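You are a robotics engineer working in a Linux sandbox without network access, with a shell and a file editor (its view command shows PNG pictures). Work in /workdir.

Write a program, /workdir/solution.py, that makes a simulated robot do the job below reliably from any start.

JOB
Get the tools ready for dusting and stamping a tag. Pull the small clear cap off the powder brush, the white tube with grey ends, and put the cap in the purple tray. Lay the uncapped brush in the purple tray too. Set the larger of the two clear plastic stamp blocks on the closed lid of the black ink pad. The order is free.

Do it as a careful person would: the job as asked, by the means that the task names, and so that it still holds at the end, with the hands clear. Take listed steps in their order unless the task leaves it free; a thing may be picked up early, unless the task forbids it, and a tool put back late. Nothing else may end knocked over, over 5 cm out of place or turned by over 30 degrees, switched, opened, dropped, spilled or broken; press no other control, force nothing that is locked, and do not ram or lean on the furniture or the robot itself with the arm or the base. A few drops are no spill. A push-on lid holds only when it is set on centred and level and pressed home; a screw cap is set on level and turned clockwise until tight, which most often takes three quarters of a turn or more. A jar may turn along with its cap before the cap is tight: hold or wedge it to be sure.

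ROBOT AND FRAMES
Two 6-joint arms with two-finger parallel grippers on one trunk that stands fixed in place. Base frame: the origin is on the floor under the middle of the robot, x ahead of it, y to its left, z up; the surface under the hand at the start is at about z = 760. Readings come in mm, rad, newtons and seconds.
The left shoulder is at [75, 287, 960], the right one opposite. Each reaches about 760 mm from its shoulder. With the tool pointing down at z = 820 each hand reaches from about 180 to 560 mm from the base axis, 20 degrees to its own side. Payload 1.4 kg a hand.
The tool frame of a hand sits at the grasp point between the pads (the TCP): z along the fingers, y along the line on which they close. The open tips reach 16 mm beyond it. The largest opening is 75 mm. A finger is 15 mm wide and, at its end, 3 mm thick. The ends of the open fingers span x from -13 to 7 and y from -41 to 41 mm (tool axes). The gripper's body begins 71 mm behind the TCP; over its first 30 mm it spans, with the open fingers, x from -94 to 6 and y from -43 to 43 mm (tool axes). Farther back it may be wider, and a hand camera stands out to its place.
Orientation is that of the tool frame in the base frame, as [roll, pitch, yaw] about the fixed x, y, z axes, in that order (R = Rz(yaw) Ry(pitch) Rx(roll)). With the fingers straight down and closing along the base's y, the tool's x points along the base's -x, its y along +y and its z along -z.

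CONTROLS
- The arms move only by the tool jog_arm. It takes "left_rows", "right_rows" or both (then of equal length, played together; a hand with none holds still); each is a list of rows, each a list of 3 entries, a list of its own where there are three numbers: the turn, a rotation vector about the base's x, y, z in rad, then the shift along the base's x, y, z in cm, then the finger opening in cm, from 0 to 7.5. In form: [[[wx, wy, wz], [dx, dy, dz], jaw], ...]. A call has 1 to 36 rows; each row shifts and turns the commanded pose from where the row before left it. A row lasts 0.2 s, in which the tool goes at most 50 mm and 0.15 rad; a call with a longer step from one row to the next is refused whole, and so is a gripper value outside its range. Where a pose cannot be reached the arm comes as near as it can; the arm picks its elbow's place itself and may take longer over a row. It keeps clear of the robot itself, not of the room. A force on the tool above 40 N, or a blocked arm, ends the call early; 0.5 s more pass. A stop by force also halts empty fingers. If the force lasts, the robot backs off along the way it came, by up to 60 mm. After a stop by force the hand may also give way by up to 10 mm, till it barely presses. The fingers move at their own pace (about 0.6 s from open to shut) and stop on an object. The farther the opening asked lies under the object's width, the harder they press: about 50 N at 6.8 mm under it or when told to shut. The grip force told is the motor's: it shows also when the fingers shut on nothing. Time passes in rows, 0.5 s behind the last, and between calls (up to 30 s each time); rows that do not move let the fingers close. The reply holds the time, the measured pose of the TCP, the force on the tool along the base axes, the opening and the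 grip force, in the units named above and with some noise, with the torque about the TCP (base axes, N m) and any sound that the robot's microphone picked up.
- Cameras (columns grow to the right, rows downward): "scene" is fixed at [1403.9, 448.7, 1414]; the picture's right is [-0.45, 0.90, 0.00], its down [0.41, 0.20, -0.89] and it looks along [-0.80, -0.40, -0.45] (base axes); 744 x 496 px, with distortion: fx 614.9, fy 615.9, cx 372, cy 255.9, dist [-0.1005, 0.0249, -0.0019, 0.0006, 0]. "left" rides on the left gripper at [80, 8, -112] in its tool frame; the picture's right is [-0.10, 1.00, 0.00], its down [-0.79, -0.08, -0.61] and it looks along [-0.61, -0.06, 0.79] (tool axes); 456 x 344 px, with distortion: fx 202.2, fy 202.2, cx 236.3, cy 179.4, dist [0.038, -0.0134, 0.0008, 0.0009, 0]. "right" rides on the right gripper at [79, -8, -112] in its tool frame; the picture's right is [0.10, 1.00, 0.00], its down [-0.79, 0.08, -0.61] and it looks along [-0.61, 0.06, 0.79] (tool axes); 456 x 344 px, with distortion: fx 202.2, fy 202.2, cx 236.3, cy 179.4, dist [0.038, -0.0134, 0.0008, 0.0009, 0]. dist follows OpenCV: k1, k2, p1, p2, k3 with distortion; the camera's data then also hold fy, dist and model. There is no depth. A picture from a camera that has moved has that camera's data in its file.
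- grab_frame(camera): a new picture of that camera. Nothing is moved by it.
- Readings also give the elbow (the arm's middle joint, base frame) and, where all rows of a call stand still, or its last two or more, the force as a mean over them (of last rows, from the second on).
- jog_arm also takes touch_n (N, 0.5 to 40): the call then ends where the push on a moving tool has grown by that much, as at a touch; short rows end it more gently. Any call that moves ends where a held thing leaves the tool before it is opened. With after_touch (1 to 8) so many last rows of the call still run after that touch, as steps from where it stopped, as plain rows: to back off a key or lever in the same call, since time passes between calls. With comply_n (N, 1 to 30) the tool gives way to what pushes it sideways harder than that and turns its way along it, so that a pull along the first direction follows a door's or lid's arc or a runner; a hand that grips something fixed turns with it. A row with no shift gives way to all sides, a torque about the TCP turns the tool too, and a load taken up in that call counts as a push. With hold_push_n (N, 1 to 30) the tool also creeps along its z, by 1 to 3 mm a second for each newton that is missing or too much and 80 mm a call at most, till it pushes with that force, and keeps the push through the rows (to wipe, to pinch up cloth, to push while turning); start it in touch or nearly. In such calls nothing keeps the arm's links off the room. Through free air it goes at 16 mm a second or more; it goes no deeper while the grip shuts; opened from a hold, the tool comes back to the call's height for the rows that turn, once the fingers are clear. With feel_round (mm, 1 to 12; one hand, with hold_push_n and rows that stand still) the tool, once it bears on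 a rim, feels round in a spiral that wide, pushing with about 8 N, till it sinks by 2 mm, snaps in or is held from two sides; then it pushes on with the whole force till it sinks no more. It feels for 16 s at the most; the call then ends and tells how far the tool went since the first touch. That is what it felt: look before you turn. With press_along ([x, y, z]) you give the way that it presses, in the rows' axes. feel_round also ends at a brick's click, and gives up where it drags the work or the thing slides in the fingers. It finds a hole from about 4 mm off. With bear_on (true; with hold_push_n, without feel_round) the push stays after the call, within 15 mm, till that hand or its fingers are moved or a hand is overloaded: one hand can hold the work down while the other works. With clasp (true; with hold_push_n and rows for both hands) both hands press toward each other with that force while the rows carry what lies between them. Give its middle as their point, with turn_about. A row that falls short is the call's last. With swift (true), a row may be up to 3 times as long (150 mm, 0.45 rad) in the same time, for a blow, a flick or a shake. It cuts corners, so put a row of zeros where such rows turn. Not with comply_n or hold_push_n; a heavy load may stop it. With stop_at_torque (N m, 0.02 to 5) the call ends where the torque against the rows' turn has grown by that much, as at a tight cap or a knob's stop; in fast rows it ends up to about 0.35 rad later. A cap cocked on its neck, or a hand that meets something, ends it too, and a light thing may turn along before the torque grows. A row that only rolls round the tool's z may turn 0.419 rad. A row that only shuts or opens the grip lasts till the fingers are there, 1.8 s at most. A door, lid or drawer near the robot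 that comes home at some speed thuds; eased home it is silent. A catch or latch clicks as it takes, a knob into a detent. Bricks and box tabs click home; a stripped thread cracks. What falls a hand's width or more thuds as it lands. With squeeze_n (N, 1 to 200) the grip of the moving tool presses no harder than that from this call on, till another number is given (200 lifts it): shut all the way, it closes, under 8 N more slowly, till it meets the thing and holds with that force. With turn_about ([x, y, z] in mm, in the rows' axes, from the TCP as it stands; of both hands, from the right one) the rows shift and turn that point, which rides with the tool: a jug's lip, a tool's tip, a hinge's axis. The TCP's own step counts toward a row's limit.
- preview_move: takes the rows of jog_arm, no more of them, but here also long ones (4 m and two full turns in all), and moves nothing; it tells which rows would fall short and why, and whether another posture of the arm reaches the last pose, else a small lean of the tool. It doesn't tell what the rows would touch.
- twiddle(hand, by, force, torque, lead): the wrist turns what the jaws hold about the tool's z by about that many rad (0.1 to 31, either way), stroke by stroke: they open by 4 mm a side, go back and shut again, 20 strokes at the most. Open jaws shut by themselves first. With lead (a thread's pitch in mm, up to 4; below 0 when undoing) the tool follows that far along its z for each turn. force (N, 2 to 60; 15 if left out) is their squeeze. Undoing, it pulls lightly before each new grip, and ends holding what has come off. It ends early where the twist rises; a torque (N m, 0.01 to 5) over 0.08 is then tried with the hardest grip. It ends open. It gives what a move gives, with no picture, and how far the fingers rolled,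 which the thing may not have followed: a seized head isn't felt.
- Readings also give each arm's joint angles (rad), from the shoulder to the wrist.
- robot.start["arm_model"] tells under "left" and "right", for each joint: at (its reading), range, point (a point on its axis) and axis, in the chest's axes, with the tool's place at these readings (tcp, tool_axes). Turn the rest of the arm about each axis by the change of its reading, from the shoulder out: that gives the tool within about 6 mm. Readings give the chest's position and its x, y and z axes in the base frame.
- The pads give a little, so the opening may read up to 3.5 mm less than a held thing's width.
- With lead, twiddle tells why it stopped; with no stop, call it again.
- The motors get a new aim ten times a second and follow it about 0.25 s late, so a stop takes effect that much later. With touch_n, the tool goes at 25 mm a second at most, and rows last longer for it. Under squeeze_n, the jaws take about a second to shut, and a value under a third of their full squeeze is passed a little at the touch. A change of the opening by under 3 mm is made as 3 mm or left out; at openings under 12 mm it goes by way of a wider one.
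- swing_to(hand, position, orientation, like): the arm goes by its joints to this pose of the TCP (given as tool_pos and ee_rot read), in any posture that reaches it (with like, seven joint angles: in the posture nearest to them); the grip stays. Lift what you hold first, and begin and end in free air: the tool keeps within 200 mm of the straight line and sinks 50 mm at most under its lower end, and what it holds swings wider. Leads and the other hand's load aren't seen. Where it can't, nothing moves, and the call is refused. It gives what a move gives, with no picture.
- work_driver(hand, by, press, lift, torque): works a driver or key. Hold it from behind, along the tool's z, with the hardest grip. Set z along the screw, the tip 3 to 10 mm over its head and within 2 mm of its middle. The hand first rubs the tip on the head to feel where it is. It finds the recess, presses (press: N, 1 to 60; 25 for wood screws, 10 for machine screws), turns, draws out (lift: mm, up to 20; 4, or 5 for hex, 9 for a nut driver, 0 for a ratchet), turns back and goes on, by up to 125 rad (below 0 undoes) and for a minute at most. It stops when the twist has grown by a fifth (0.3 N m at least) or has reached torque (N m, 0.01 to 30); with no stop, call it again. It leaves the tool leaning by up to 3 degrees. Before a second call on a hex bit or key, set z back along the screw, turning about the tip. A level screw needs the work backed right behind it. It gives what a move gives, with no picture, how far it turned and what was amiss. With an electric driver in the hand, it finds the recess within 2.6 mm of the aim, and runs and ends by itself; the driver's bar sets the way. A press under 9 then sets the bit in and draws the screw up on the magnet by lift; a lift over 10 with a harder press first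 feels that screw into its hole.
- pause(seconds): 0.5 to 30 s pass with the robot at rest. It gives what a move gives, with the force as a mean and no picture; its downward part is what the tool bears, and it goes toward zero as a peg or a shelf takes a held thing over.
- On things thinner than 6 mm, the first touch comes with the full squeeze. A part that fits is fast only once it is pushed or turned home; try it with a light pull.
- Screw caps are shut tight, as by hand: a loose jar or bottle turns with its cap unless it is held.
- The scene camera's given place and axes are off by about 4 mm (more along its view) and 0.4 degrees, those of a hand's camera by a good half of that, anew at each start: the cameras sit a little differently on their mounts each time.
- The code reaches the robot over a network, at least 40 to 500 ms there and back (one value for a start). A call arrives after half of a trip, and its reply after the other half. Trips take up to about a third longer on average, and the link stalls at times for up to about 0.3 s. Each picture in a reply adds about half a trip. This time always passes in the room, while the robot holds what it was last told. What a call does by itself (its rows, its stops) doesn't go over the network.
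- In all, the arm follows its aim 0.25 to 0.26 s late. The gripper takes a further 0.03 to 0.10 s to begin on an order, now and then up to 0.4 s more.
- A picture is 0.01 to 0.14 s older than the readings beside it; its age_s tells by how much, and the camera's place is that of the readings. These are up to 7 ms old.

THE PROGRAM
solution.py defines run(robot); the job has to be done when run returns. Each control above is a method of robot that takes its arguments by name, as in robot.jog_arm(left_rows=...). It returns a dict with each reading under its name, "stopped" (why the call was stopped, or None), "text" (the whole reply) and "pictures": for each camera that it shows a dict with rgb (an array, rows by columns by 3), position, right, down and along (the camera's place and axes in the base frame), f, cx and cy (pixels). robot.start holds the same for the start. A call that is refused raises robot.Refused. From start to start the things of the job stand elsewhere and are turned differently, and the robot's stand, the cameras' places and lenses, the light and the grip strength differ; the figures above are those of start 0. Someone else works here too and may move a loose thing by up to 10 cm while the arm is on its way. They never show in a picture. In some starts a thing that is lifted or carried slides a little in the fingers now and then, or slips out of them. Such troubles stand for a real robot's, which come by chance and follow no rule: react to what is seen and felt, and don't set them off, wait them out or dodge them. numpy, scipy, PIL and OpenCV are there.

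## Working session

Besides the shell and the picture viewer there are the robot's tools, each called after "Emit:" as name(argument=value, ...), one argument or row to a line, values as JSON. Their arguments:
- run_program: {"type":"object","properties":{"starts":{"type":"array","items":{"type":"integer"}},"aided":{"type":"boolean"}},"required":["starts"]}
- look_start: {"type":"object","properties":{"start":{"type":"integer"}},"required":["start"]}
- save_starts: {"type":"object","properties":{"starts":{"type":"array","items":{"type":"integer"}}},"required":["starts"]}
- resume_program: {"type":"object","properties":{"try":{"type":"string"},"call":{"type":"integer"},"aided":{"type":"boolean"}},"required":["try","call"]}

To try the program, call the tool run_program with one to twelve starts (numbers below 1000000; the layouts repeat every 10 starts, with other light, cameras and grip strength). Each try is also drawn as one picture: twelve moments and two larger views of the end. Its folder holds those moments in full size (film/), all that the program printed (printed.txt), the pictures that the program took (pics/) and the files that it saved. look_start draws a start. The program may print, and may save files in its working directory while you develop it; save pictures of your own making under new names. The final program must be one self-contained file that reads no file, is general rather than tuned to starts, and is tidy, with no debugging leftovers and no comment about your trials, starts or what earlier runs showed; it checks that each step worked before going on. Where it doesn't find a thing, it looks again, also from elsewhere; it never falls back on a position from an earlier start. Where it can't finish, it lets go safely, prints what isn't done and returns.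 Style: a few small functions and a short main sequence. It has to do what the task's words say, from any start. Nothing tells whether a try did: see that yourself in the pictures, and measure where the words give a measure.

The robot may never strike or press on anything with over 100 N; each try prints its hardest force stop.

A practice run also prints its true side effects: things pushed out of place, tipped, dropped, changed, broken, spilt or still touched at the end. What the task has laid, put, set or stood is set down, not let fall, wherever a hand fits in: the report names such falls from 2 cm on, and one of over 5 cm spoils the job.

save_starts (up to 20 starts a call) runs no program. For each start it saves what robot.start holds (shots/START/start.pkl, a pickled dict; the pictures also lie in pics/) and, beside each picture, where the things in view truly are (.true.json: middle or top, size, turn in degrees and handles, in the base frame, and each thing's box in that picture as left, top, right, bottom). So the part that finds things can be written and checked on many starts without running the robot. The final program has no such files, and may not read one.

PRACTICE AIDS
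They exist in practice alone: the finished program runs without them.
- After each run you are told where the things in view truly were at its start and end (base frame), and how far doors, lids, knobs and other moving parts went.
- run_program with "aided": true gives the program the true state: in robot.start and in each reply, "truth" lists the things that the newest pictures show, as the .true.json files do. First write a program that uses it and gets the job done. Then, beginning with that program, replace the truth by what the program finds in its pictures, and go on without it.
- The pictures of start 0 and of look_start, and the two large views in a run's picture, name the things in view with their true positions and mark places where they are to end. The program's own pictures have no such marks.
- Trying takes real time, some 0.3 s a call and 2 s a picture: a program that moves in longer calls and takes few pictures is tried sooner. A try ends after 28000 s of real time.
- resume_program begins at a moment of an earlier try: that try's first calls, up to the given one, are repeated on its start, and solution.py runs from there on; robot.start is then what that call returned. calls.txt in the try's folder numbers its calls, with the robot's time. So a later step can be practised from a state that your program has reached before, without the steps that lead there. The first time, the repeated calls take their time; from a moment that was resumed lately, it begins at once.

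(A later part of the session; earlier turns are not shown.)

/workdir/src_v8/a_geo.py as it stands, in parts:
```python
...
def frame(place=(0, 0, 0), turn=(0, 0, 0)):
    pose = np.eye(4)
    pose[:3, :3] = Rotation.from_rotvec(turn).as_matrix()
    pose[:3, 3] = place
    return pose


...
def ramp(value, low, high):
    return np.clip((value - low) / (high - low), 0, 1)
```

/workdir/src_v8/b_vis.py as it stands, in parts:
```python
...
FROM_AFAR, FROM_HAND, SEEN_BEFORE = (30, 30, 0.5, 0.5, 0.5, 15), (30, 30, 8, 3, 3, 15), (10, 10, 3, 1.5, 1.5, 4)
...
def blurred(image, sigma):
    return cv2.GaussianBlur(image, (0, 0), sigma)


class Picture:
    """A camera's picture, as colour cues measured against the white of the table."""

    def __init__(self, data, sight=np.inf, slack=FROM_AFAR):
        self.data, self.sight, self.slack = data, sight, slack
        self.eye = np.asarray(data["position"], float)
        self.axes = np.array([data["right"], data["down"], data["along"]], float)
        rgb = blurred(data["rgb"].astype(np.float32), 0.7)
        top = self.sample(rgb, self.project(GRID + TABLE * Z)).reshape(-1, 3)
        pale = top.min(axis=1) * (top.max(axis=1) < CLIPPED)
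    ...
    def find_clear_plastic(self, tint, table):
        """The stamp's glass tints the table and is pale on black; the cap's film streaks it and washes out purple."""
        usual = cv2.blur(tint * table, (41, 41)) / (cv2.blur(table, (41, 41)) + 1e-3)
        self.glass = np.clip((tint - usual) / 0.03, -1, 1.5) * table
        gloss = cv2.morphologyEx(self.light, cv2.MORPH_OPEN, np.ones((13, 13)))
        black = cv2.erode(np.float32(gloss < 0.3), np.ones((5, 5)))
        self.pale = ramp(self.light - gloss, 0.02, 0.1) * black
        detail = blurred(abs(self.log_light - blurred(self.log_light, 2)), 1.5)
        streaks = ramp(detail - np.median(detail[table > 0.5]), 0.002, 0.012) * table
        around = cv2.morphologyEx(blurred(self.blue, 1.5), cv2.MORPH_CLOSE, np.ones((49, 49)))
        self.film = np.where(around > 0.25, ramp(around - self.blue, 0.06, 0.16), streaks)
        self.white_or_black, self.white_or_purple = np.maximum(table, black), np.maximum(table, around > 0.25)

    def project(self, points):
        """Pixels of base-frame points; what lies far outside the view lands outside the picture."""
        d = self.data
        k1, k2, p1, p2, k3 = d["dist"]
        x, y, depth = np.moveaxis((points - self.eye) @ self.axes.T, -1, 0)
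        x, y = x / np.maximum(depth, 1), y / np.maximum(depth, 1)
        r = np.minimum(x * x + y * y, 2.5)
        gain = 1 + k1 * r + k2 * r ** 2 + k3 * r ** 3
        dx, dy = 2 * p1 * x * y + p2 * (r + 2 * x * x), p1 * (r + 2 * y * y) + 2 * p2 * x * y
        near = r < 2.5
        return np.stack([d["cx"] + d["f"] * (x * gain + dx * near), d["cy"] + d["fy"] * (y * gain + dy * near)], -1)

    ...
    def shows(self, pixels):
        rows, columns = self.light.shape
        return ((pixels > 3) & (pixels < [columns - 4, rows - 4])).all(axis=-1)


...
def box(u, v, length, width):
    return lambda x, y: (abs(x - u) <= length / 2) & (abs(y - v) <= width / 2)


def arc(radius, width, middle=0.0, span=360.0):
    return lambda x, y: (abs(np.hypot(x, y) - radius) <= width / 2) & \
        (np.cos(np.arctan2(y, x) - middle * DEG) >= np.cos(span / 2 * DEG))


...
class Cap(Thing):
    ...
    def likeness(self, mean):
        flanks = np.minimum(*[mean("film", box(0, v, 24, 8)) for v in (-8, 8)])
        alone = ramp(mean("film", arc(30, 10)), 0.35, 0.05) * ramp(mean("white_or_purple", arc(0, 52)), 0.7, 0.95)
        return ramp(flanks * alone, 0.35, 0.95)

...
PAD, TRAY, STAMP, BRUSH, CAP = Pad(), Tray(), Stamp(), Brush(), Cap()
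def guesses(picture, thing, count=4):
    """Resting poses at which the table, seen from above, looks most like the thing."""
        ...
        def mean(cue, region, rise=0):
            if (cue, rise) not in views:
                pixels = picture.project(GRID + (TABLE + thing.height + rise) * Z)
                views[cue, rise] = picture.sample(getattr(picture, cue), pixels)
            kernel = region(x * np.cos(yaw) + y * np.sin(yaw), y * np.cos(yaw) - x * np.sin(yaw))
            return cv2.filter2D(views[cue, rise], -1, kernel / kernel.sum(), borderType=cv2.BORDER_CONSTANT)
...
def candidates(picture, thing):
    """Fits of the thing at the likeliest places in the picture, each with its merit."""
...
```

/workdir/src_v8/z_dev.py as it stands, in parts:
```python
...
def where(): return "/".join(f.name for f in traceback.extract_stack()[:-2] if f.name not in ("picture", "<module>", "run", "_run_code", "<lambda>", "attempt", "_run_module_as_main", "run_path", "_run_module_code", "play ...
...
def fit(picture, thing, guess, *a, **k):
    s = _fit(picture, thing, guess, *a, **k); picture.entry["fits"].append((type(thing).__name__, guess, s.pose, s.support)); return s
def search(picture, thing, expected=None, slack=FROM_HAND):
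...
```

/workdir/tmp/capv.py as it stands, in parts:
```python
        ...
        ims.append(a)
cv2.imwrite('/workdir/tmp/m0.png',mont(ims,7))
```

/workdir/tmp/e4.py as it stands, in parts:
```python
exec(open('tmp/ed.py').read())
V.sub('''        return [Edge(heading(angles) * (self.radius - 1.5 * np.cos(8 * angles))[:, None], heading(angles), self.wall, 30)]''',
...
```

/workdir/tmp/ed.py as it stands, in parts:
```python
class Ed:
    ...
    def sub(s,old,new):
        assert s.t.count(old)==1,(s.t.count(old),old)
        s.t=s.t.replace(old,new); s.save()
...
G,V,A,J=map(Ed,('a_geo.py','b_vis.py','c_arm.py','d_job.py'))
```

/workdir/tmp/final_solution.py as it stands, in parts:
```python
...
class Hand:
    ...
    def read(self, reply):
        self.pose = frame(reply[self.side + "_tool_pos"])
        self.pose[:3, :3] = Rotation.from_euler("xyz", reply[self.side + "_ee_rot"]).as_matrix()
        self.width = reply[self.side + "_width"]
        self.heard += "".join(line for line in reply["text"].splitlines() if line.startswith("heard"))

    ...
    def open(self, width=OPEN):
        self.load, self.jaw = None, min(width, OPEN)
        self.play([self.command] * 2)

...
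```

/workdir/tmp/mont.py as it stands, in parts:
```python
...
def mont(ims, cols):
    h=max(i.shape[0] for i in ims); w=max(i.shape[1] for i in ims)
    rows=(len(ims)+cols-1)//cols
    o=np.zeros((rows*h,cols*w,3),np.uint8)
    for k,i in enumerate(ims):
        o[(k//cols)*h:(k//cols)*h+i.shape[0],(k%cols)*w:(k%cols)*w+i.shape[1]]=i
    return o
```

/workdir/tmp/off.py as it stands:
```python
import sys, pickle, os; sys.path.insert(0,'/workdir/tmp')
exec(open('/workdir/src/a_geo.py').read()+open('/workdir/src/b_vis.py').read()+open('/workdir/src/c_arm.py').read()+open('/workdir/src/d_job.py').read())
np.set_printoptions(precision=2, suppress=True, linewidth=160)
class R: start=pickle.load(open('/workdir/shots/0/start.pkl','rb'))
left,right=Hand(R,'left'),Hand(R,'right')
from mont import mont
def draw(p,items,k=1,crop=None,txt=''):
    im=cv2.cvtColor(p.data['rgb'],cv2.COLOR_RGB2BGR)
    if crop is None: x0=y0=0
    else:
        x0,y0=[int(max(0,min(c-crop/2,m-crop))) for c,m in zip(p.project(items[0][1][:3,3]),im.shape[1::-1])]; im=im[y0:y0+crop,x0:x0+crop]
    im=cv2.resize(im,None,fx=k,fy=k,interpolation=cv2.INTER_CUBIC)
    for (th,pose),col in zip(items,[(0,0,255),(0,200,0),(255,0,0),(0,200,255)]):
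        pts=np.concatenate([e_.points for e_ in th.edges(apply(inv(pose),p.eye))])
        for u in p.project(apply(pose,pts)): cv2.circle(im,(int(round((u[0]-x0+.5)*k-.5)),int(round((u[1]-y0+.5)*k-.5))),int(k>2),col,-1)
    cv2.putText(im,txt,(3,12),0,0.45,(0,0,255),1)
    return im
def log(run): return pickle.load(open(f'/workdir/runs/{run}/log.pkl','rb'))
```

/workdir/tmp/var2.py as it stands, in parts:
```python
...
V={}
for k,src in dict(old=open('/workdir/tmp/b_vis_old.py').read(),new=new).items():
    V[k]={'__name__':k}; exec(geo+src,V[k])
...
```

Emit:
run_program(
  starts=[71,75,77,80,82,85],
  aided=true,
)

```text
start 71: the program ran to its end; ended at 387 s after 239 calls; force stops 0; side effects: none; picture: runs/034_start71/film.png
truly, at the start (base frame, mm): anti-static powder brush middle [542.0, -137.0, 776.0], turned -143.0 degrees; powder tray top [682.0, 103.0, 763.0], turned 21.0 degrees; large clear stamp middle [257.0, -128.0, 766.0], turned -96.0 degrees; ink pad lid middle [361.0, -191.0, 772.0], turned -135.0 degrees; watermark ink pad middle [361.0, -191.0, 767.0], turned -135.0 degrees; brush cap middle [565.0, -187.0, 774.0], turned -143.0 degrees; heat tool switch middle [602.0, -357.0, 792.0], turned to -0.0 degrees (shut 0.0, open -22.0); heat tool middle [610.0, -397.0, 792.0], turned -35.0 degrees; cross-lock tweezers middle [577.0, -493.0, 770.0], turned -51.0 degrees; tweezer arm middle [560.0, -485.0, 768.0], turned to -0.0 degrees (shut 0.0, open 4.0); powder tray middle [682.0, 103.0, 770.0], turned 21.0 degrees; wire stand middle [663.0, -435.0, 773.0], turned to -0.0 degrees (shut 0.0, open 62.0)
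truly, at the end (base frame, mm): anti-static powder brush middle [686.0, 119.0, 779.0], turned 134.0 degrees; powder tray top [685.0, 106.0, 763.0], turned 21.0 degrees; large clear stamp middle [356.0, -190.0, 784.0], turned -99.0 degrees; ink pad lid middle [361.0, -191.0, 772.0], turned -135.0 degrees; watermark ink pad middle [361.0, -191.0, 767.0], turned -135.0 degrees; gel pen middle [233.0, -621.0, 764.0], turned -137.0 degrees; heat tool cord middle [470.0, -616.0, 768.0]; tweezer arm middle [560.0, -485.0, 768.0], turned to -0.0 degrees (shut 0.0, open 4.0); cross-lock tweezers middle [577.0, -493.0, 770.0], turned -51.0 degrees; heat tool middle [610.0, -397.0, 792.0], turned -35.0 degrees; heat tool switch middle [602.0, -357.0, 792.0], turned to -0.0 degrees (shut 0.0, open -22.0); gel pen middle [296.0, -705.0, 764.0], turned -128.0 degrees; wire stand middle [663.0, -435.0, 773.0], turned to -0.0 degrees (shut 0.0, open 62.0)
truly, parts that move: heat tool switch turns from 0 (shut) to -22 (open) degrees: -0 at the start, -0 to -0 on the way, -0 at the end; tweezer arm turns from 0 (shut) to 4 (open) degrees: -0 at the start, -0 to -0 on the way, -0 at the end; wire stand turns from 0 (shut) to 62 (open) degrees: -0 at the start, -0 to -0 on the way, -0 at the end; right powder box latch turns from 0 (shut) to 100 (open) degrees: -0 at the start, -0 to -0 on the way, -0 at the end; left powder box latch turns from 0 (shut) to 100 (open) degrees: -0 at the start, -0 to -0 on the way, -0 at the end
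Setback while trying to set the large stamp on the ink pad: the right hand stopped in row 4 (right hand): the held thing left the tool; the commanded pose is now the measured one
Setback while trying to set the large stamp on the ink pad: the large stamp is not where it was
Setback while trying to set the large stamp on the ink pad: the right hand cannot reach there
Setback while trying to put the cap in the tray: injected slip
Setback while trying to put the cap in the tray: the right hand cannot reach there
Setback while trying to put the cap in the tray: the right hand cannot reach there
Setback while trying to put the cap in the tray: the right hand cannot reach there
Setback while trying to put the cap in the tray: the right hand cannot reach there
Setback while trying to put the cap in the tray: the right hand cannot reach there
Setback while trying to put the cap in the tray: the right hand cannot reach there
Setback while trying to put the cap in the tray: the right hand cannot reach there
NOT DONE: put the cap in the tray
Setback while trying to lay the brush in the tray: injected slip

start 75: the program ran to its end; ended at 918 s after 442 calls; force stops 0; side effects: none; picture: runs/034_start75/film.png
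truly, at the start (base frame, mm): anti-static powder brush middle [472.0, -66.0, 776.0], turned -143.0 degrees; powder tray top [540.0, 130.0, 763.0], turned 162.0 degrees; large clear stamp middle [267.0, 26.0, 766.0], turned -31.0 degrees; ink pad lid middle [290.0, -120.0, 772.0], turned -135.0 degrees; watermark ink pad middle [290.0, -120.0, 767.0], turned -135.0 degrees; brush cap middle [494.0, -116.0, 774.0], turned -143.0 degrees; heat tool switch middle [531.0, -286.0, 792.0], turned to -0.0 degrees (shut 0.0, open -22.0); heat tool middle [539.0, -326.0, 792.0], turned -35.0 degrees; powder tray middle [540.0, 130.0, 770.0], turned 162.0 degrees; cross-lock tweezers middle [507.0, -422.0, 770.0], turned -51.0 degrees; tweezer arm middle [489.0, -414.0, 768.0], turned to -0.0 degrees (shut 0.0, open 4.0); wire stand middle [593.0, -364.0, 773.0], turned to -0.0 degrees (shut 0.0, open 62.0); right powder box latch middle [712.0, -168.0, 811.0], turned to -0.0 degrees (shut 0.0, open 100.0); craft mat middle [672.0, -247.0, 761.0], turned -135.0 degrees
truly, at the end (base frame, mm): anti-static powder brush middle [569.0, 123.0, 779.0], turned 69.0 degrees; powder tray top [560.0, 101.0, 763.0], turned 158.0 degrees; large clear stamp middle [277.0, -129.0, 784.0], turned -27.0 degrees; ink pad lid middle [286.0, -122.0, 772.0], turned -136.0 degrees; gel pen middle [162.0, -550.0, 764.0], turned -137.0 degrees; heat tool cord middle [399.0, -545.0, 768.0]; tweezer arm middle [489.0, -414.0, 768.0], turned to -0.0 degrees (shut 0.0, open 4.0); cross-lock tweezers middle [507.0, -422.0, 770.0], turned -51.0 degrees; heat tool middle [539.0, -326.0, 792.0], turned -35.0 degrees; watermark ink pad middle [286.0, -122.0, 767.0], turned -136.0 degrees; gel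 pen middle [226.0, -634.0, 764.0], turned -128.0 degrees; heat tool switch middle [531.0, -286.0, 792.0], turned to -0.0 degrees (shut 0.0, open -22.0); card strip middle [35.0, -601.0, 760.0], turned -132.0 degrees; wire stand middle [593.0, -364.0, 773.0], turned to -0.0 degrees (shut 0.0, open 62.0); card strip middle [81.0, -647.0, 760.0], turned -137.0 degrees; brush cap middle [484.0, -92.0, 770.0], turned -87.0 degrees
truly, parts that move: heat tool switch turns from 0 (shut) to -22 (open) degrees: -0 at the start, -0 to -0 on the way, -0 at the end; tweezer arm turns from 0 (shut) to 4 (open) degrees: -0 at the start, -0 to -0 on the way, -0 at the end; wire stand turns from 0 (shut) to 62 (open) degrees: -0 at the start, -0 to -0 on the way, -0 at the end; right powder box latch turns from 0 (shut) to 100 (open) degrees: -0 at the start, -0 to -0 on the way, -0 at the end; left powder box latch turns from 0 (shut) to 100 (open) degrees: -0 at the start, -0 to -0 on the way, -0 at the end
Setback while trying to set the large stamp on the ink pad: the large stamp has moved
Setback while trying to set the large stamp on the ink pad: injected slip
Setback while trying to pull the cap off the brush: injected slip
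Setback while trying to put the cap in the tray: injected slip
Setback while trying to put the cap in the tray: the cap is nowhere to be seen
Setback while trying to put the cap in the tray: the left hand missed the cap
Setback while trying to put the cap in the tray: the left hand missed the cap
Setback while trying to put the cap in the tray: the cap is nowhere to be seen
Setback while trying to put the cap in the tray: the cap is nowhere to be seen
Setback while trying to put the cap in the tray: the cap is nowhere to be seen
Setback while trying to put the cap in the tray: the left hand missed the cap
NOT DONE: put the cap in the tray
Setback while trying to lay the brush in the tray: injected slip
Setback while trying to lay the brush in the tray: the brush is not where it was
Setback while trying to lay the brush in the tray: the brush is not where it was

start 77: the program ran to its end; ended at 749 s after 337 calls; force stops 0; side effects: none; picture: runs/034_start77/film.png
truly, at the start (base frame, mm): anti-static powder brush middle [507.0, -172.0, 776.0], turned -143.0 degrees; powder tray top [655.0, 92.0, 763.0], turned -116.0 degrees; large clear stamp middle [237.0, -139.0, 766.0], turned 121.0 degrees; ink pad lid middle [325.0, -226.0, 772.0], turned -135.0 degrees; watermark ink pad middle [325.0, -226.0, 767.0], turned -135.0 degrees; brush cap middle [529.0, -222.0, 774.0], turned -143.0 degrees; heat tool switch middle [566.0, -392.0, 792.0], turned to -0.0 degrees (shut 0.0, open -22.0); heat tool middle [575.0, -432.0, 792.0], turned -35.0 degrees; powder tray middle [655.0, 92.0, 770.0], turned -116.0 degrees; cross-lock tweezers middle [542.0, -528.0, 770.0], turned -51.0 degrees; tweezer arm middle [525.0, -520.0, 768.0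], turned to -0.0 degrees (shut 0.0, open 4.0); wire stand middle [628.0, -470.0, 773.0], turned to -0.0 degrees (shut 0.0, open 62.0)
truly, at the end (base frame, mm): anti-static powder brush middle [676.0, 82.0, 779.0], turned -35.0 degrees; powder tray top [656.0, 92.0, 763.0], turned -116.0 degrees; large clear stamp middle [323.0, -230.0, 784.0], turned 117.0 degrees; ink pad lid middle [325.0, -226.0, 772.0], turned -135.0 degrees; watermark ink pad middle [325.0, -226.0, 767.0], turned -135.0 degrees; heat tool switch middle [566.0, -392.0, 792.0], turned to -0.0 degrees (shut 0.0, open -22.0); heat tool middle [575.0, -432.0, 792.0], turned -35.0 degrees; gel pen middle [198.0, -656.0, 764.0], turned -137.0 degrees; heat tool cord middle [434.0, -651.0, 768.0]; wire stand middle [628.0, -470.0, 773.0], turned to -0.0 degrees (shut 0.0, open 62.0); gel pen middle [261.0, -740.0, 764.0], turned -128.0 degrees; card strip middle [71.0, -707.0, 760.0], turned -132.0 degrees; card strip middle [117.0, -753.0, 760.0], turned -137.0 degrees
truly, parts that move: heat tool switch turns from 0 (shut) to -22 (open) degrees: -0 at the start, -0 to -0 on the way, -0 at the end; tweezer arm turns from 0 (shut) to 4 (open) degrees: -0 at the start, -0 to -0 on the way, -0 at the end; wire stand turns from 0 (shut) to 62 (open) degrees: -0 at the start, -0 to -0 on the way, -0 at the end; right powder box latch turns from 0 (shut) to 100 (open) degrees: -0 at the start, -0 to -0 on the way, -0 at the end; left powder box latch turns from 0 (shut) to 100 (open) degrees: -0 at the start, -0 to -0 on the way, -0 at the end
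Setback while trying to pull the cap off the brush: injected slip
Setback while trying to put the cap in the tray: injected slip
Setback while trying to put the cap in the tray: the cap is nowhere to be seen
Setback while trying to put the cap in the tray: the cap is nowhere to be seen
Setback while trying to put the cap in the tray: the cap is nowhere to be seen
Setback while trying to put the cap in the tray: the cap is nowhere to be seen
Setback while trying to put the cap in the tray: the cap is nowhere to be seen
Setback while trying to put the cap in the tray: the cap is nowhere to be seen
Setback while trying to put the cap in the tray: the cap is nowhere to be seen
NOT DONE: put the cap in the tray

start 80: the program ran to its end; ended at 398 s after 249 calls; force stops 0; side effects: none; picture: runs/034_start80/film.png
truly, at the start (base frame, mm): anti-static powder brush middle [472.0, -137.0, 776.0], turned -143.0 degrees; powder tray top [607.0, 162.0, 763.0], turned 84.0 degrees; large clear stamp middle [394.0, -18.0, 766.0], turned 178.0 degrees; ink pad lid middle [290.0, -191.0, 772.0], turned -135.0 degrees; watermark ink pad middle [290.0, -191.0, 767.0], turned -135.0 degrees; brush cap middle [494.0, -187.0, 774.0], turned -143.0 degrees; heat tool switch middle [531.0, -357.0, 792.0], turned to -0.0 degrees (shut 0.0, open -22.0); heat tool middle [539.0, -397.0, 792.0], turned -35.0 degrees; powder tray middle [607.0, 162.0, 770.0], turned 84.0 degrees
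truly, at the end (base frame, mm): anti-static powder brush middle [644.0, 163.0, 779.0], turned -25.0 degrees; powder tray top [612.0, 159.0, 763.0], turned 84.0 degrees; large clear stamp middle [290.0, -191.0, 784.0], turned 179.0 degrees; ink pad lid middle [290.0, -190.0, 772.0], turned -135.0 degrees; watermark ink pad middle [290.0, -190.0, 767.0], turned -135.0 degrees; heat tool switch middle [531.0, -357.0, 792.0], turned to -0.0 degrees (shut 0.0, open -22.0); heat tool middle [539.0, -397.0, 792.0], turned -35.0 degrees; tweezer arm middle [489.0, -485.0, 768.0], turned to -0.0 degrees (shut 0.0, open 4.0); cross-lock tweezers middle [507.0, -493.0, 770.0], turned -51.0 degrees; gel pen middle [162.0, -621.0, 764.0], turned -137.0 degrees; heat tool cord middle [399.0, -616.0, 768.0]; wire stand middle [593.0, -435.0, 773.0], turned to -0.0 degrees (shut 0.0, open 62.0); gel pen middle [226.0, -704.0, 764.0], turned -128.0 degrees; card strip middle [35.0, -672.0, 760.0], turned -132.0 degrees; card strip middle [81.0, -718.0, 760.0], turned -137.0 degrees; brush cap middle [575.0, 108.0, 774.0], turned -92.0 degrees
truly, parts that move: heat tool switch turns from 0 (shut) to -22 (open) degrees: -0 at the start, -0 to -0 on the way, -0 at the end; tweezer arm turns from 0 (shut) to 4 (open) degrees: -0 at the start, -0 to -0 on the way, -0 at the end; wire stand turns from 0 (shut) to 62 (open) degrees: -0 at the start, -0 to -0 on the way, -0 at the end; left powder box latch turns from 0 (shut) to 100 (open) degrees: -0 at the start, -0 to -0 on the way, -0 at the end; right powder box latch turns from 0 (shut) to 100 (open) degrees: -0 at the start, -0 to -0 on the way, -0 at the end
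Setback while trying to set the large stamp on the ink pad: injected slip
Setback while trying to put the cap in the tray: injected slip
Setback while trying to put the cap in the tray: the cap is not where it was
Setback while trying to lay the brush in the tray: the brush is not well placed on the tray
Setback while trying to lay the brush in the tray: the left hand missed the brush

start 82: the program ran to its end; ended at 403 s after 271 calls; force stops 0; side effects: none; picture: runs/034_start82/film.png
truly, at the start (base frame, mm): anti-static powder brush middle [542.0, -137.0, 776.0], turned -143.0 degrees; powder tray top [636.0, 232.0, 763.0], turned 42.0 degrees; large clear stamp middle [397.0, -76.0, 766.0], turned 100.0 degrees; ink pad lid middle [361.0, -191.0, 772.0], turned -135.0 degrees; watermark ink pad middle [361.0, -191.0, 767.0], turned -135.0 degrees; brush cap middle [565.0, -187.0, 774.0], turned -143.0 degrees; heat tool switch middle [602.0, -357.0, 792.0], turned to -0.0 degrees (shut 0.0, open -22.0); heat tool middle [610.0, -397.0, 792.0], turned -35.0 degrees; powder tray middle [636.0, 232.0, 770.0], turned 42.0 degrees; cross-lock tweezers middle [577.0, -493.0, 770.0], turned -51.0 degrees; tweezer arm middle [560.0, -485.0, 768.0], turned to -0.0 degrees (shut 0.0, open 4.0); wire stand middle [663.0, -435.0, 773.0], turned to -0.0 degrees (shut 0.0, open 62.0)
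truly, at the end (base frame, mm): anti-static powder brush middle [653.0, 227.0, 779.0], turned -41.0 degrees; powder tray top [637.0, 237.0, 763.0], turned 42.0 degrees; large clear stamp middle [359.0, -192.0, 784.0], turned 95.0 degrees; ink pad lid middle [360.0, -191.0, 772.0], turned -135.0 degrees; watermark ink pad middle [360.0, -191.0, 767.0], turned -135.0 degrees; gel pen middle [233.0, -621.0, 764.0], turned -137.0 degrees; tweezer arm middle [560.0, -485.0, 768.0], turned to -0.0 degrees (shut 0.0, open 4.0); heat tool cord middle [470.0, -616.0, 768.0]; cross-lock tweezers middle [577.0, -493.0, 770.0], turned -51.0 degrees; heat tool middle [610.0, -397.0, 792.0], turned -35.0 degrees; heat tool switch middle [602.0, -357.0, 792.0], turned to -0.0 degrees (shut 0.0, open -22.0); gel pen middle [296.0, -705.0, 764.0], turned -128.0 degrees; card strip middle [106.0, -672.0, 760.0], turned -132.0 degrees; brush cap middle [597.0, 225.0, 774.0], turned -91.0 degrees; card strip middle [152.0, -718.0, 760.0], turned -137.0 degrees; powder tray middle [637.0, 237.0, 770.0], turned 42.0 degrees
truly, parts that move: heat tool switch turns from 0 (shut) to -22 (open) degrees: -0 at the start, -0 to -0 on the way, -0 at the end; tweezer arm turns from 0 (shut) to 4 (open) degrees: -0 at the start, -0 to -0 on the way, -0 at the end; wire stand turns from 0 (shut) to 62 (open) degrees: -0 at the start, -0 to -0 on the way, -0 at the end; right powder box latch turns from 0 (shut) to 100 (open) degrees: -0 at the start, -0 to -0 on the way, -0 at the end; left powder box latch turns from 0 (shut) to 100 (open) degrees: -0 at the start, -0 to -0 on the way, -0 at the end
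Setback while trying to set the large stamp on the ink pad: the right hand stopped in row 4 (right hand): the held thing left the tool; the commanded pose is now the measured one
Setback while trying to pull the cap off the brush: injected slip
Setback while trying to put the cap in the tray: injected slip
Setback while trying to lay the brush in the tray: injected slip

start 85: the program ran to its end; ended at 303 s after 188 calls; force stops 0; side effects: none; picture: runs/034_start85/film.png
truly, at the start (base frame, mm): anti-static powder brush middle [472.0, -66.0, 776.0], turned -143.0 degrees; powder tray top [540.0, 130.0, 763.0], turned 162.0 degrees; large clear stamp middle [267.0, 26.0, 766.0], turned -31.0 degrees; ink pad lid middle [290.0, -120.0, 772.0], turned -135.0 degrees; gel pen middle [162.0, -550.0, 764.0], turned -137.0 degrees; heat tool cord middle [399.0, -545.0, 768.0]; gel pen middle [226.0, -634.0, 764.0], turned -128.0 degrees; tweezer arm middle [489.0, -414.0, 768.0], turned to -0.0 degrees (shut 0.0, open 4.0); cross-lock tweezers middle [507.0, -422.0, 770.0], turned -51.0 degrees; watermark ink pad middle [290.0, -120.0, 767.0], turned -135.0 degrees; card strip middle [81.0, -647.0, 760.0], turned -137.0 degrees; heat tool middle [539.0, -326.0, 792.0], turned -35.0 degrees; punch lever middle [247.0, -785.0, 818.0], turned to -0.0 degrees (shut 0.0, open 18.0); heat tool switch middle [531.0, -286.0, 792.0], turned to -0.0 degrees (shut 0.0, open -22.0); circle punch middle [246.0, -784.0, 785.0], turned 135.0 degrees; powder tray middle [540.0, 130.0, 770.0], turned 162.0 degrees
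truly, at the end (base frame, mm): anti-static powder brush middle [547.0, 139.0, 779.0], turned -114.0 degrees; powder tray top [542.0, 129.0, 763.0], turned 162.0 degrees; large clear stamp middle [301.0, -103.0, 784.0], turned -30.0 degrees; ink pad lid middle [290.0, -120.0, 772.0], turned -135.0 degrees; gel pen middle [162.0, -550.0, 764.0], turned -137.0 degrees; heat tool cord middle [399.0, -545.0, 768.0]; tweezer arm middle [489.0, -414.0, 768.0], turned to -0.0 degrees (shut 0.0, open 4.0); cross-lock tweezers middle [507.0, -422.0, 770.0], turned -51.0 degrees; heat tool middle [539.0, -326.0, 792.0], turned -35.0 degrees; watermark ink pad middle [290.0, -120.0, 767.0], turned -135.0 degrees; gel pen middle [226.0, -634.0, 764.0], turned -128.0 degrees; heat tool switch middle [531.0, -286.0, 792.0], turned to -0.0 degrees (shut 0.0, open -22.0); wire stand middle [593.0, -364.0, 773.0], turned to -0.0 degrees (shut 0.0, open 62.0); card strip middle [81.0, -647.0, 760.0], turned -137.0 degrees; brush cap middle [483.0, 118.0, 778.0], turned -136.0 degrees; gift tag middle [594.0, -552.0, 763.0], turned -129.0 degrees
truly, parts that move: tweezer arm turns from 0 (shut) to 4 (open) degrees: -0 at the start, -0 to -0 on the way, -0 at the end; punch lever turns from 0 (shut) to 18 (open) degrees: -0 at the start, -0 to -0 on the way, -0 at the end; heat tool switch turns from 0 (shut) to -22 (open) degrees: -0 at the start, -0 to -0 on the way, -0 at the end; wire stand turns from 0 (shut) to 62 (open) degrees: -0 at the start, -0 to -0 on the way, -0 at the end; right powder box latch turns from 0 (shut) to 100 (open) degrees: -0 at the start, -0 to -0 on the way, -0 at the end; left powder box latch turns from 0 (shut) to 100 (open) degrees: -0 at the start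, -0 to -0 on the way, -0 at the end
Setback while trying to set the large stamp on the ink pad: injected slip
Setback while trying to pull the cap off the brush: injected slip
```

```bash
cd /workdir && cp tmp/final_solution.py solution.py; for r in 71 75 77; do echo == $r; awk '/INJECT \(.cap/{f=1} /stow_brush/{if(f)exit} f' runs/034_start$r/notes.txt | grep -E "INJECT|search .* cap \[|pregrip|touch|grip " | cut -c1-170 | head -19; done
OMP_NUM_THREADS=1 python - <<'EOF'
exec(open('/workdir/tmp/off.py').read())
for r in '034_start71','034_start75','034_start77':
    last=None; tl=None; print(r,end=': ')
    for i,e in enumerate(log(r)):
        t=[q for q in (e['truth'] or []) if q['name']=='brush cap']; tr=[q['centre'] for q in (e['truth'] or []) if q['name']=='powder tray' and 'centre' in q]
        if t and 'stow' in e['tag'] and t[0]['centre']!=last: last=t[0]['centre']; print(i,last,t[0]['tilt'],end=' | ')
        if tr and tr[0]!=tl: tl=tr[0]; print('TRAY',i,tl,end=' | ')
    print()
EOF
```

```text
== 71
[137 t204 p28] INJECT ('cap', 'left') [543.  66. 884.] stow_cap/place/approach/travel
[143 t219 p29] search scene cap [645. -74. 771.] 0.55 
[157 t239 p30] touch right [(8.8, 2.5), (7.6, 0.6), (2.9, 0.6), (0.8, -1.5), (-1.3, 1.3), (-6.1, 2.1), (-6.0, 0.5), (-6.4, 2.8)] lag 7.7 strain 0.00 [-0.9 -0.4 -6.4]
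[165 t256 p31] search right cap [644. -82. 785.] 0.41 [-1.5 -8.4 14.4]
[185 t297 p34] pregrip left lag [ 0.2 -0.1 -1.8] strain 0.00 pitch/roll [-42.  -7.] in tool [-7.   0.9 18.1]
[187 t301 p34] grip left brush 28.4
== 75
[112 t224 p22] INJECT ('cap', 'left') [481. 100. 861.] stow_cap/place/approach/travel
[149 t319 p38] search left cap [578.  95. 771.] 0.63 
[151 t324 p39] search left cap [616. 111. 781.] 0.47 [38.2 15.7 10. ]
[154 t332 p40] search left cap [634. 110. 771.] 0.31 [ 4.7  1.3 -0. ]
[157 t336 p41] search left cap [635. 108. 771.] 0.31 [ 0.9 -2.7  0. ]
[159 t339 p42] search left cap [636. 108. 771.] 0.30 [1.2 0.5 0. ]
[166 t349 p42] touch left [(17.0, 2.6), (13.1, 3.0), (12.8, 5.6)] lag 19.5 strain 0.00 [ 3.6 -0.3 12.8]
[170 t353 p42] pregrip left lag [-4.4  0.  -6.5] strain 0.00 pitch/roll [  0. -30.] in tool [-1.8 -0.1  6.9]
[172 t358 p42] grip left cap 0.0
[189 t394 p48] search left cap [550.  92. 771.] 0.57 
[191 t399 p49] search left cap [534.  67. 793.] 0.45 [-15.6 -25.3  22.1]
[194 t405 p50] search left cap [539.  61. 793.] 0.47 [-17.9  10.2  21.5]
[196 t408 p51] search left cap [565.  50. 771.] 0.50 [3.8 0.3 0. ]
[201 t414 p52] search left cap [563.  54. 771.] 0.39 [-2.8  3.7  0. ]
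[209 t424 p52] touch left [(10.3, 1.6), (10.5, 3.2), (7.7, 2.8), (3.6, 3.6), (1.6, 3.2), (1.7, 3.9)] lag 17.4 strain 0.00 [ 2.6 -0.7  1.7]
[214 t430 p52] pregrip left lag [ 3.8 -0.1 -0.3] strain 0.00 pitch/roll [-29.  -5.] in tool [-1.3 10.6  9.8]
[216 t435 p52] grip left cap 5.7
[302 t637 p91] search left cap [592. 127. 771.] 0.61 
[304 t643 p92] search left cap [622. 108. 781.] 0.42 [ 30.  -18.7   9.6]
== 77
[114 t222 p23] INJECT ('cap', 'left') [528.  27. 882.] stow_cap/place/approach/travel
[292 t671 p101] touch right [(10.4, 0.7), (8.2, 0.4), (5.1, 1.1), (2.3, 2.3), (-2.5, 0.4), (-2.7, -0.7), (-5.0, 2.4), (-5.4, 4.9)] lag 11.8 strain 0.00 [ 0.9 -0.  -5.4]
[312 t704 p104] pregrip left lag [4.2 0.3 9. ] strain 0.00 pitch/roll [-19.  -3.] in tool [ 8.7 -0.5  3.7]
[314 t708 p104] grip left brush 30.4
[331 t734 p107] touch left [(6.6, 2.2), (6.9, -0.2), (3.6, 2.4), (3.8, 2.8)] lag 18.7 strain 0.26 [ 0.  -0.4  3.8]
034_start71: TRAY 17 [682.0, 103.0, 770.0] | 31 [654.0, -81.0, 773.0] 103 | TRAY 44 [685.0, 106.0, 770.0] | 
034_start75: TRAY 1 [540.0, 130.0, 770.0] | 23 [487.0, -85.0, 770.0] 90 | TRAY 44 [554.0, 124.0, 770.0] | TRAY 54 [544.0, 105.0, 770.0] | TRAY 95 [545.0, 105.0, 770.0] | 97 [484.0, -92.0, 770.0] 91 | TRAY 97 [557.0, 95.0, 770.0] | TRAY 102 [560.0, 101.0, 770.0] | 
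034_start77: TRAY 5 [655.0, 92.0, 770.0] | 25 [612.0, -17.0, 770.0] 90 | TRAY 108 [656.0, 92.0, 770.0] | 
```

```bash
cd /workdir && cat > tmp/capv2.py <<'EOF'
exec(open('/workdir/tmp/off.py').read())
ims=[]
for r,c,idx in (('034_start75',(487,-85,770),range(23,40)),('034_start77',(612,-17,770),range(24,37))):
    L=log(r)
    for i in idx:
        e=L[i]; p=Picture(e['data'],*((420,FROM_HAND) if e['cam']!='scene' else ())); u=p.project(np.array(c,float)); d=norm(c-p.eye)
        res=[q[2] for q in e['result'] if q[0]=='Cap' and q[2] is not None]
        if not res and not (p.shows(u) and (d<400 or e['cam']=='scene')): continue
        G=[(lk,norm(p.project(g[:3,3])-u)) for lk,g in guesses(p,CAP)]; F=[(m,norm(p.project(q[:3,3])-u)) for m,q in candidates(p,CAP)]
        lk=max([l for l,x in G if x<22]+[0]); m=max([l for l,x in F if x<22]+[0])
        pose=res[0] if res else frame(c); u=p.project(pose[:3,3])
        x0,y0=[int(max(0,min(a-45,b-90))) for a,b in zip(u,p.light.shape[::-1])]
        a=cv2.cvtColor(e['data']['rgb'],cv2.COLOR_RGB2BGR)[y0:y0+90,x0:x0+90]; f=cv2.cvtColor((p.film*255).astype(np.uint8),cv2.COLOR_GRAY2BGR)[y0:y0+90,x0:x0+90]
        im=cv2.resize(np.vstack([a,f]),None,fx=2,fy=2,interpolation=cv2.INTER_CUBIC); cv2.putText(im,f'{r[9:]}.{i} {"FALSE" if res else ""} d{d:.0f}',(2,12),0,.45,(0,0,255),1); cv2.putText(im,f'lk {lk:.2f} m {m:.2f}',(2,28),0,.45,(0,0,255),1); ims.append(im)
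cv2.imwrite('/workdir/tmp/m0.png',mont(ims[:18],9))
EOF
OMP_NUM_THREADS=1 python tmp/capv2.py
```

```text
(no output)
```

View /workdir/tmp/m0.png

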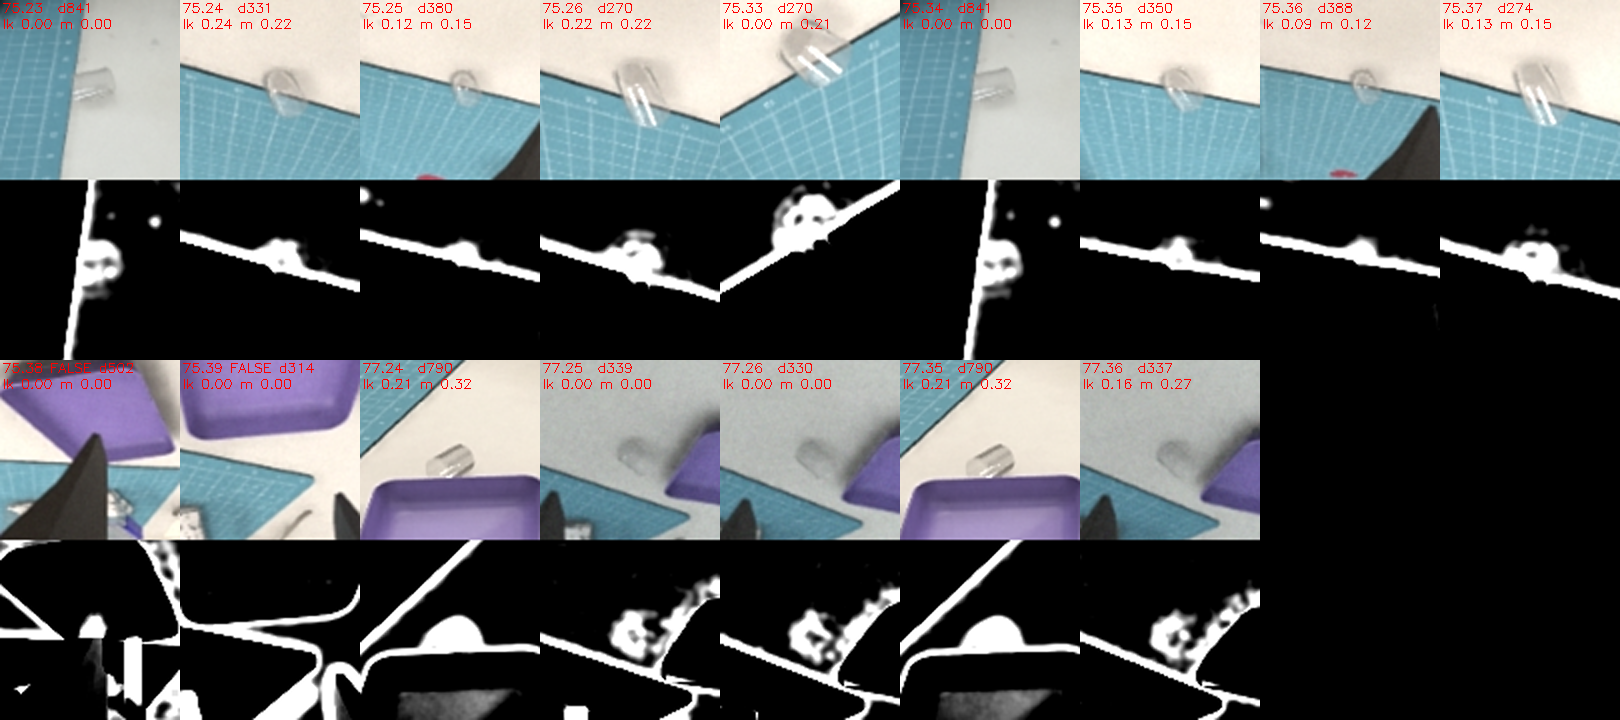

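```bash
cd /workdir && cp src/b_vis.py tmp/b_vis_old.py && python - <<'EOF'
exec(open('tmp/ed.py').read())
V.sub('''class Picture:
''','''def streaks(image, where):
    """From 0 to 1, how much more fine detail an image has than is usual in the given part of it."""
    detail = blurred(abs(image - blurred(image, 2)), 1.5)
    return ramp(detail - np.median(detail[where > 0.5]), 0.002, 0.012) * where


class Picture:
''')
V.sub('''        detail = blurred(abs(self.log_light - blurred(self.log_light, 2)), 1.5)
        streaks = ramp(detail - np.median(detail[table > 0.5]), 0.002, 0.012) * table
''','')
V.sub('''        self.film = np.where(around > 0.25, ramp(around - self.blue, 0.06, 0.16), streaks)
''','''        washed = ramp(around - self.blue, 0.06, 0.16) * (1 - cv2.dilate(self.dark, np.ones((3, 3))))
        self.film = np.where(around > 0.25, washed, streaks(self.log_light, table))
''')
V.sub('''    def project(self, points):
''','''    def discount(self, earlier):
        """Seek the cap by what is new since an earlier picture from the same place, on any ground but a dark one."""
        self.white_or_purple = 1 - self.dark
        self.film = streaks(self.log_light - earlier.log_light, self.white_or_purple)

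    def project(self, points):
''')
EOF
cat > tmp/capscene.py <<'EOF'
exec(open('/workdir/tmp/off.py').read())
import glob
from multiprocessing import Pool
D=[]
for d in sorted(glob.glob('/workdir/runs/0*_start*')):
    r=d.split('/')[-1]
    if r<'022' or r[:3] in('033','025') or not os.path.exists(d+'/log.pkl'): continue
    L=log(r); k=0
    if 'survey' not in L[0]['tag']: continue
    for i,e in enumerate(L):
        if e['cam']=='scene' and 'stow_cap' in e['tag'] and any(q[0]=='Cap' for q in e['result']) and k<2:
            T=[q['centre'] for f in L[i:i+14] for q in (f['truth'] or []) if q['name']=='brush cap']; k+=1
            D.append((f'{r[1:3]}_{r[9:]}.{i}',e['data'],L[0]['data'],np.array(T[0] if T else (0,0,0),float)))
def one(d):
    n,data,first,c=d; p=Picture(data); u=p.project(c); out=[]
    for new in 0,1:
        if new: p.discount(Picture(first))
        F=[(m,norm(p.project(q[:3,3])-u)) for m,q in candidates(p,CAP)]
        out+=[max([m for m,x in F if x<18]+[0]),max([m for m,x in F if x>=18]+[0])]
    x0,y0=[int(max(0,min(a-45,b-90))) for a,b in zip(u,p.light.shape[::-1])]
    im=np.vstack([cv2.cvtColor(data['rgb'],cv2.COLOR_RGB2BGR)[y0:y0+90,x0:x0+90],cv2.cvtColor((p.film*255).astype(np.uint8),cv2.COLOR_GRAY2BGR)[y0:y0+90,x0:x0+90]])
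    return out,im,(p.film*255).astype(np.uint8)
with Pool(2) as P: R_=P.map(one,D)
for d,(o,im,f) in zip(D,R_): print(d[0],d[3],np.array(o))
A=np.array([r[0] for r in R_]); print(len(A),'old hit',((A[:,0]>.42)&(A[:,0]>A[:,1])).sum(),'false',((A[:,1]>.42)&(A[:,1]>A[:,0])).sum(),'new hit',((A[:,2]>.42)&(A[:,2]>A[:,3])).sum(),'false',((A[:,3]>.42)&(A[:,3]>A[:,2])).sum())
cv2.imwrite('/workdir/tmp/m0.png',mont([r[1] for r in R_],14)); cv2.imwrite('/workdir/tmp/m1.png',np.hstack([R_[-1][2],R_[-5][2]]))
EOF
OMP_NUM_THREADS=1 python tmp/capscene.py
```

```text
22_40.25 [505. -50. 770.] [0.84 0.09 0.53 0.02]
22_43.23 [304. -33. 770.] [0.   0.14 0.   0.3 ]
22_45.21 [465.  46. 770.] [0.24 0.16 0.33 0.13]
23_23.53 [519. 142. 774.] [0.   0.14 0.   0.  ]
23_34.33 [563.  36. 774.] [0.48 0.08 0.36 0.1 ]
23_40.21 [490. -27. 770.] [0.63 0.14 0.52 0.01]
23_40.25 [485. -33. 770.] [0.52 0.12 0.29 0.02]
23_43.24 [492.  74. 770.] [0.   0.19 0.   0.25]
24_23.32 [584. 160. 774.] [0.   0.14 0.   0.24]
24_40.25 [481. -39. 770.] [0.71 0.13 0.   0.02]
24_46.16 [585.  97. 770.] [0.09 0.07 0.   0.24]
24_48.22 [469. 202. 778.] [0.55 0.12 0.31 0.15]
24_49.27 [479.  11. 774.] [0.42 0.24 0.44 0.17]
26_48.29 [509.  60. 770.] [0.5  0.08 0.62 0.17]
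26_48.37 [508.  56. 770.] [0.65 0.11 0.   0.13]
26_49.16 [417.  29. 770.] [0.27 0.22 0.   0.  ]
26_51.22 [570. -14. 770.] [0.65 0.09 0.77 0.25]
26_52.27 [514. -16. 770.] [0.46 0.17 0.44 0.05]
26_57.17 [664.  46. 774.] [0.43 0.1  0.4  0.26]
31_71.17 [513. -28. 770.] [0.47 0.14 0.32 0.22]
31_76.33 [574.  43. 770.] [0.46 0.13 0.48 0.2 ]
31_79.24 [506. -21. 774.] [0.34 0.19 0.34 0.18]
32_71.17 [606. -10. 770.] [0.65 0.16 0.67 0.  ]
32_71.25 [612.  -4. 770.] [0.55 0.16 0.35 0.18]
32_73.28 [434.  -8. 770.] [0.44 0.19 0.49 0.  ]
32_75.27 [512.   2. 770.] [0.5  0.14 0.   0.  ]
32_77.24 [619. -71. 770.] [0.   0.03 0.31 0.  ]
32_77.35 [619. -71. 770.] [0.   0.04 0.34 0.  ]
32_78.21 [529.  26. 770.] [0.78 0.15 0.8  0.15]
34_71.29 [654. -81. 773.] [0.48 0.16 0.64 0.13]
34_75.23 [487. -85. 770.] [0.   0.12 0.   0.  ]
34_75.34 [487. -85. 770.] [0.   0.15 0.   0.  ]
34_77.24 [612. -17. 770.] [0.32 0.06 0.   0.03]
34_77.35 [612. -17. 770.] [0.32 0.06 0.   0.02]
34_80.22 [440. -50. 770.] [0.13 0.16 0.   0.14]
34_80.25 [440. -50. 770.] [0.14 0.18 0.   0.3 ]
34_82.26 [519. 154. 770.] [0.72 0.17 0.87 0.12]
37 old hit 21 false 0 new hit 12 false 0
```

```bash
cd /workdir && cp tmp/b_vis_old.py src/b_vis.py && python - <<'EOF'
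exec(open('tmp/ed.py').read())
V.sub('''        self.film = np.where(around > 0.25, ramp(around - self.blue, 0.06, 0.16), streaks)
''','''        washed = ramp(around - self.blue, 0.06, 0.16) * (1 - cv2.dilate(self.dark, np.ones((3, 3))))
        self.film = np.where(around > 0.25, washed, streaks)
''')
EOF
cat > tmp/capvar.py <<'EOF'
exec(open('/workdir/tmp/off.py').read())
import glob
from multiprocessing import Pool
geo=open('/workdir/src/a_geo.py').read(); new=open('/workdir/src/b_vis.py').read()
def rep(s,*pairs):
    for a,b in pairs: assert s.count(a)==1,a; s=s.replace(a,b)
    return s
OPENED=('        self.white_or_black,','        self.blobs = cv2.morphologyEx(blurred(self.film, 1), cv2.MORPH_OPEN, cv2.getStructuringElement(cv2.MORPH_ELLIPSE, (9, 9)))\n        self.white_or_black,')
ALONE=('mean("film", arc(30, 10))','mean("blobs", arc(30, 10))')
GROUND=('mean("white_or_purple", arc(0, 52)), 0.7, 0.95','mean("white_or_purple", arc(0, 52)), 0.45, 0.75')
SRC=dict(old=open('/workdir/tmp/b_vis_old.py').read(),dark=new,blob=rep(new,OPENED,ALONE),blob_ground=rep(new,OPENED,ALONE,GROUND),
  both=rep(new,OPENED,ALONE,GROUND,('mean("film", box(0, v, 24, 8))','mean("blobs", box(0, v, 24, 8))'),('0.35, 0.95)','0.25, 0.85)')))
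V={}
for k,s in SRC.items(): V[k]={'__name__':k}; exec(geo+s,V[k])
D=[]
for d in sorted(glob.glob('/workdir/runs/0*_start*')):
    r=d.split('/')[-1]
    if r<'022' or r[:3] in('033','025') or not os.path.exists(d+'/log.pkl'): continue
    L=log(r); k=0
    for i,e in enumerate(L):
        if 'stow_cap' in e['tag'] and any(q[0]=='Cap' and q[1] is None for q in e['result']) and k<(24 if r=='034_start75' else 9):
            T=[q['centre'] for f in L[i:i+14]+L[max(i-12,0):i][::-1] for q in (f['truth'] or []) if q['name']=='brush cap']; k+=1
            D.append((f'{r[1:3]}_{r[9:]}.{i}',e['data'],e['cam'],np.array(T[0] if T else (0,0,0),float)))
def one(d):
    n,data,cam,c=d; out=[]
    for k,M in V.items():
        p=M['Picture'](data,*((420,M['FROM_HAND']) if cam!='scene' else ())); u=p.project(c)
        F=[(m,norm(p.project(q[:3,3])-u)) for m,q in M['candidates'](p,M['CAP'])]
        out.append([max([m for m,x in F if x<25]+[0]),max([m for m,x in F if x>=25]+[0])])
    return out
print(len(D),flush=True)
with Pool(2) as P: A=np.array(P.map(one,D))
pickle.dump(([d[0] for d in D],A),open('/workdir/tmp/capvar.pkl','wb'))
for scene in True,False:
    a=A[[(d[2]=='scene')==scene for d in D]]
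    for j,k in enumerate(V):
        g,b=a[:,j].T; print('scene' if scene else 'hand',len(a),k,[(t,int(((g>t)&(g>b)).sum()),int(((b>t)&(b>g)).sum())) for t in (.3,.36,.42,.5)])
EOF
OMP_NUM_THREADS=1 timeout 570 python tmp/capvar.py
```

```text
94
scene 39 old [(0.3, 25, 0), (0.36, 23, 0), (0.42, 22, 0), (0.5, 13, 0)]
scene 39 dark [(0.3, 25, 0), (0.36, 23, 0), (0.42, 23, 0), (0.5, 13, 0)]
scene 39 blob [(0.3, 21, 7), (0.36, 21, 2), (0.42, 21, 0), (0.5, 18, 0)]
scene 39 blob_ground [(0.3, 17, 15), (0.36, 17, 11), (0.42, 17, 9), (0.5, 14, 1)]
scene 39 both [(0.3, 31, 7), (0.36, 31, 5), (0.42, 29, 0), (0.5, 27, 0)]
hand 55 old [(0.3, 14, 6), (0.36, 13, 3), (0.42, 12, 3), (0.5, 10, 1)]
hand 55 dark [(0.3, 15, 3), (0.36, 14, 0), (0.42, 12, 0), (0.5, 10, 0)]
hand 55 blob [(0.3, 23, 15), (0.36, 20, 14), (0.42, 15, 10), (0.5, 12, 3)]
hand 55 blob_ground [(0.3, 25, 30), (0.36, 23, 26), (0.42, 21, 25), (0.5, 15, 17)]
hand 55 both [(0.3, 27, 13), (0.36, 24, 7), (0.42, 19, 5), (0.5, 13, 3)]
```

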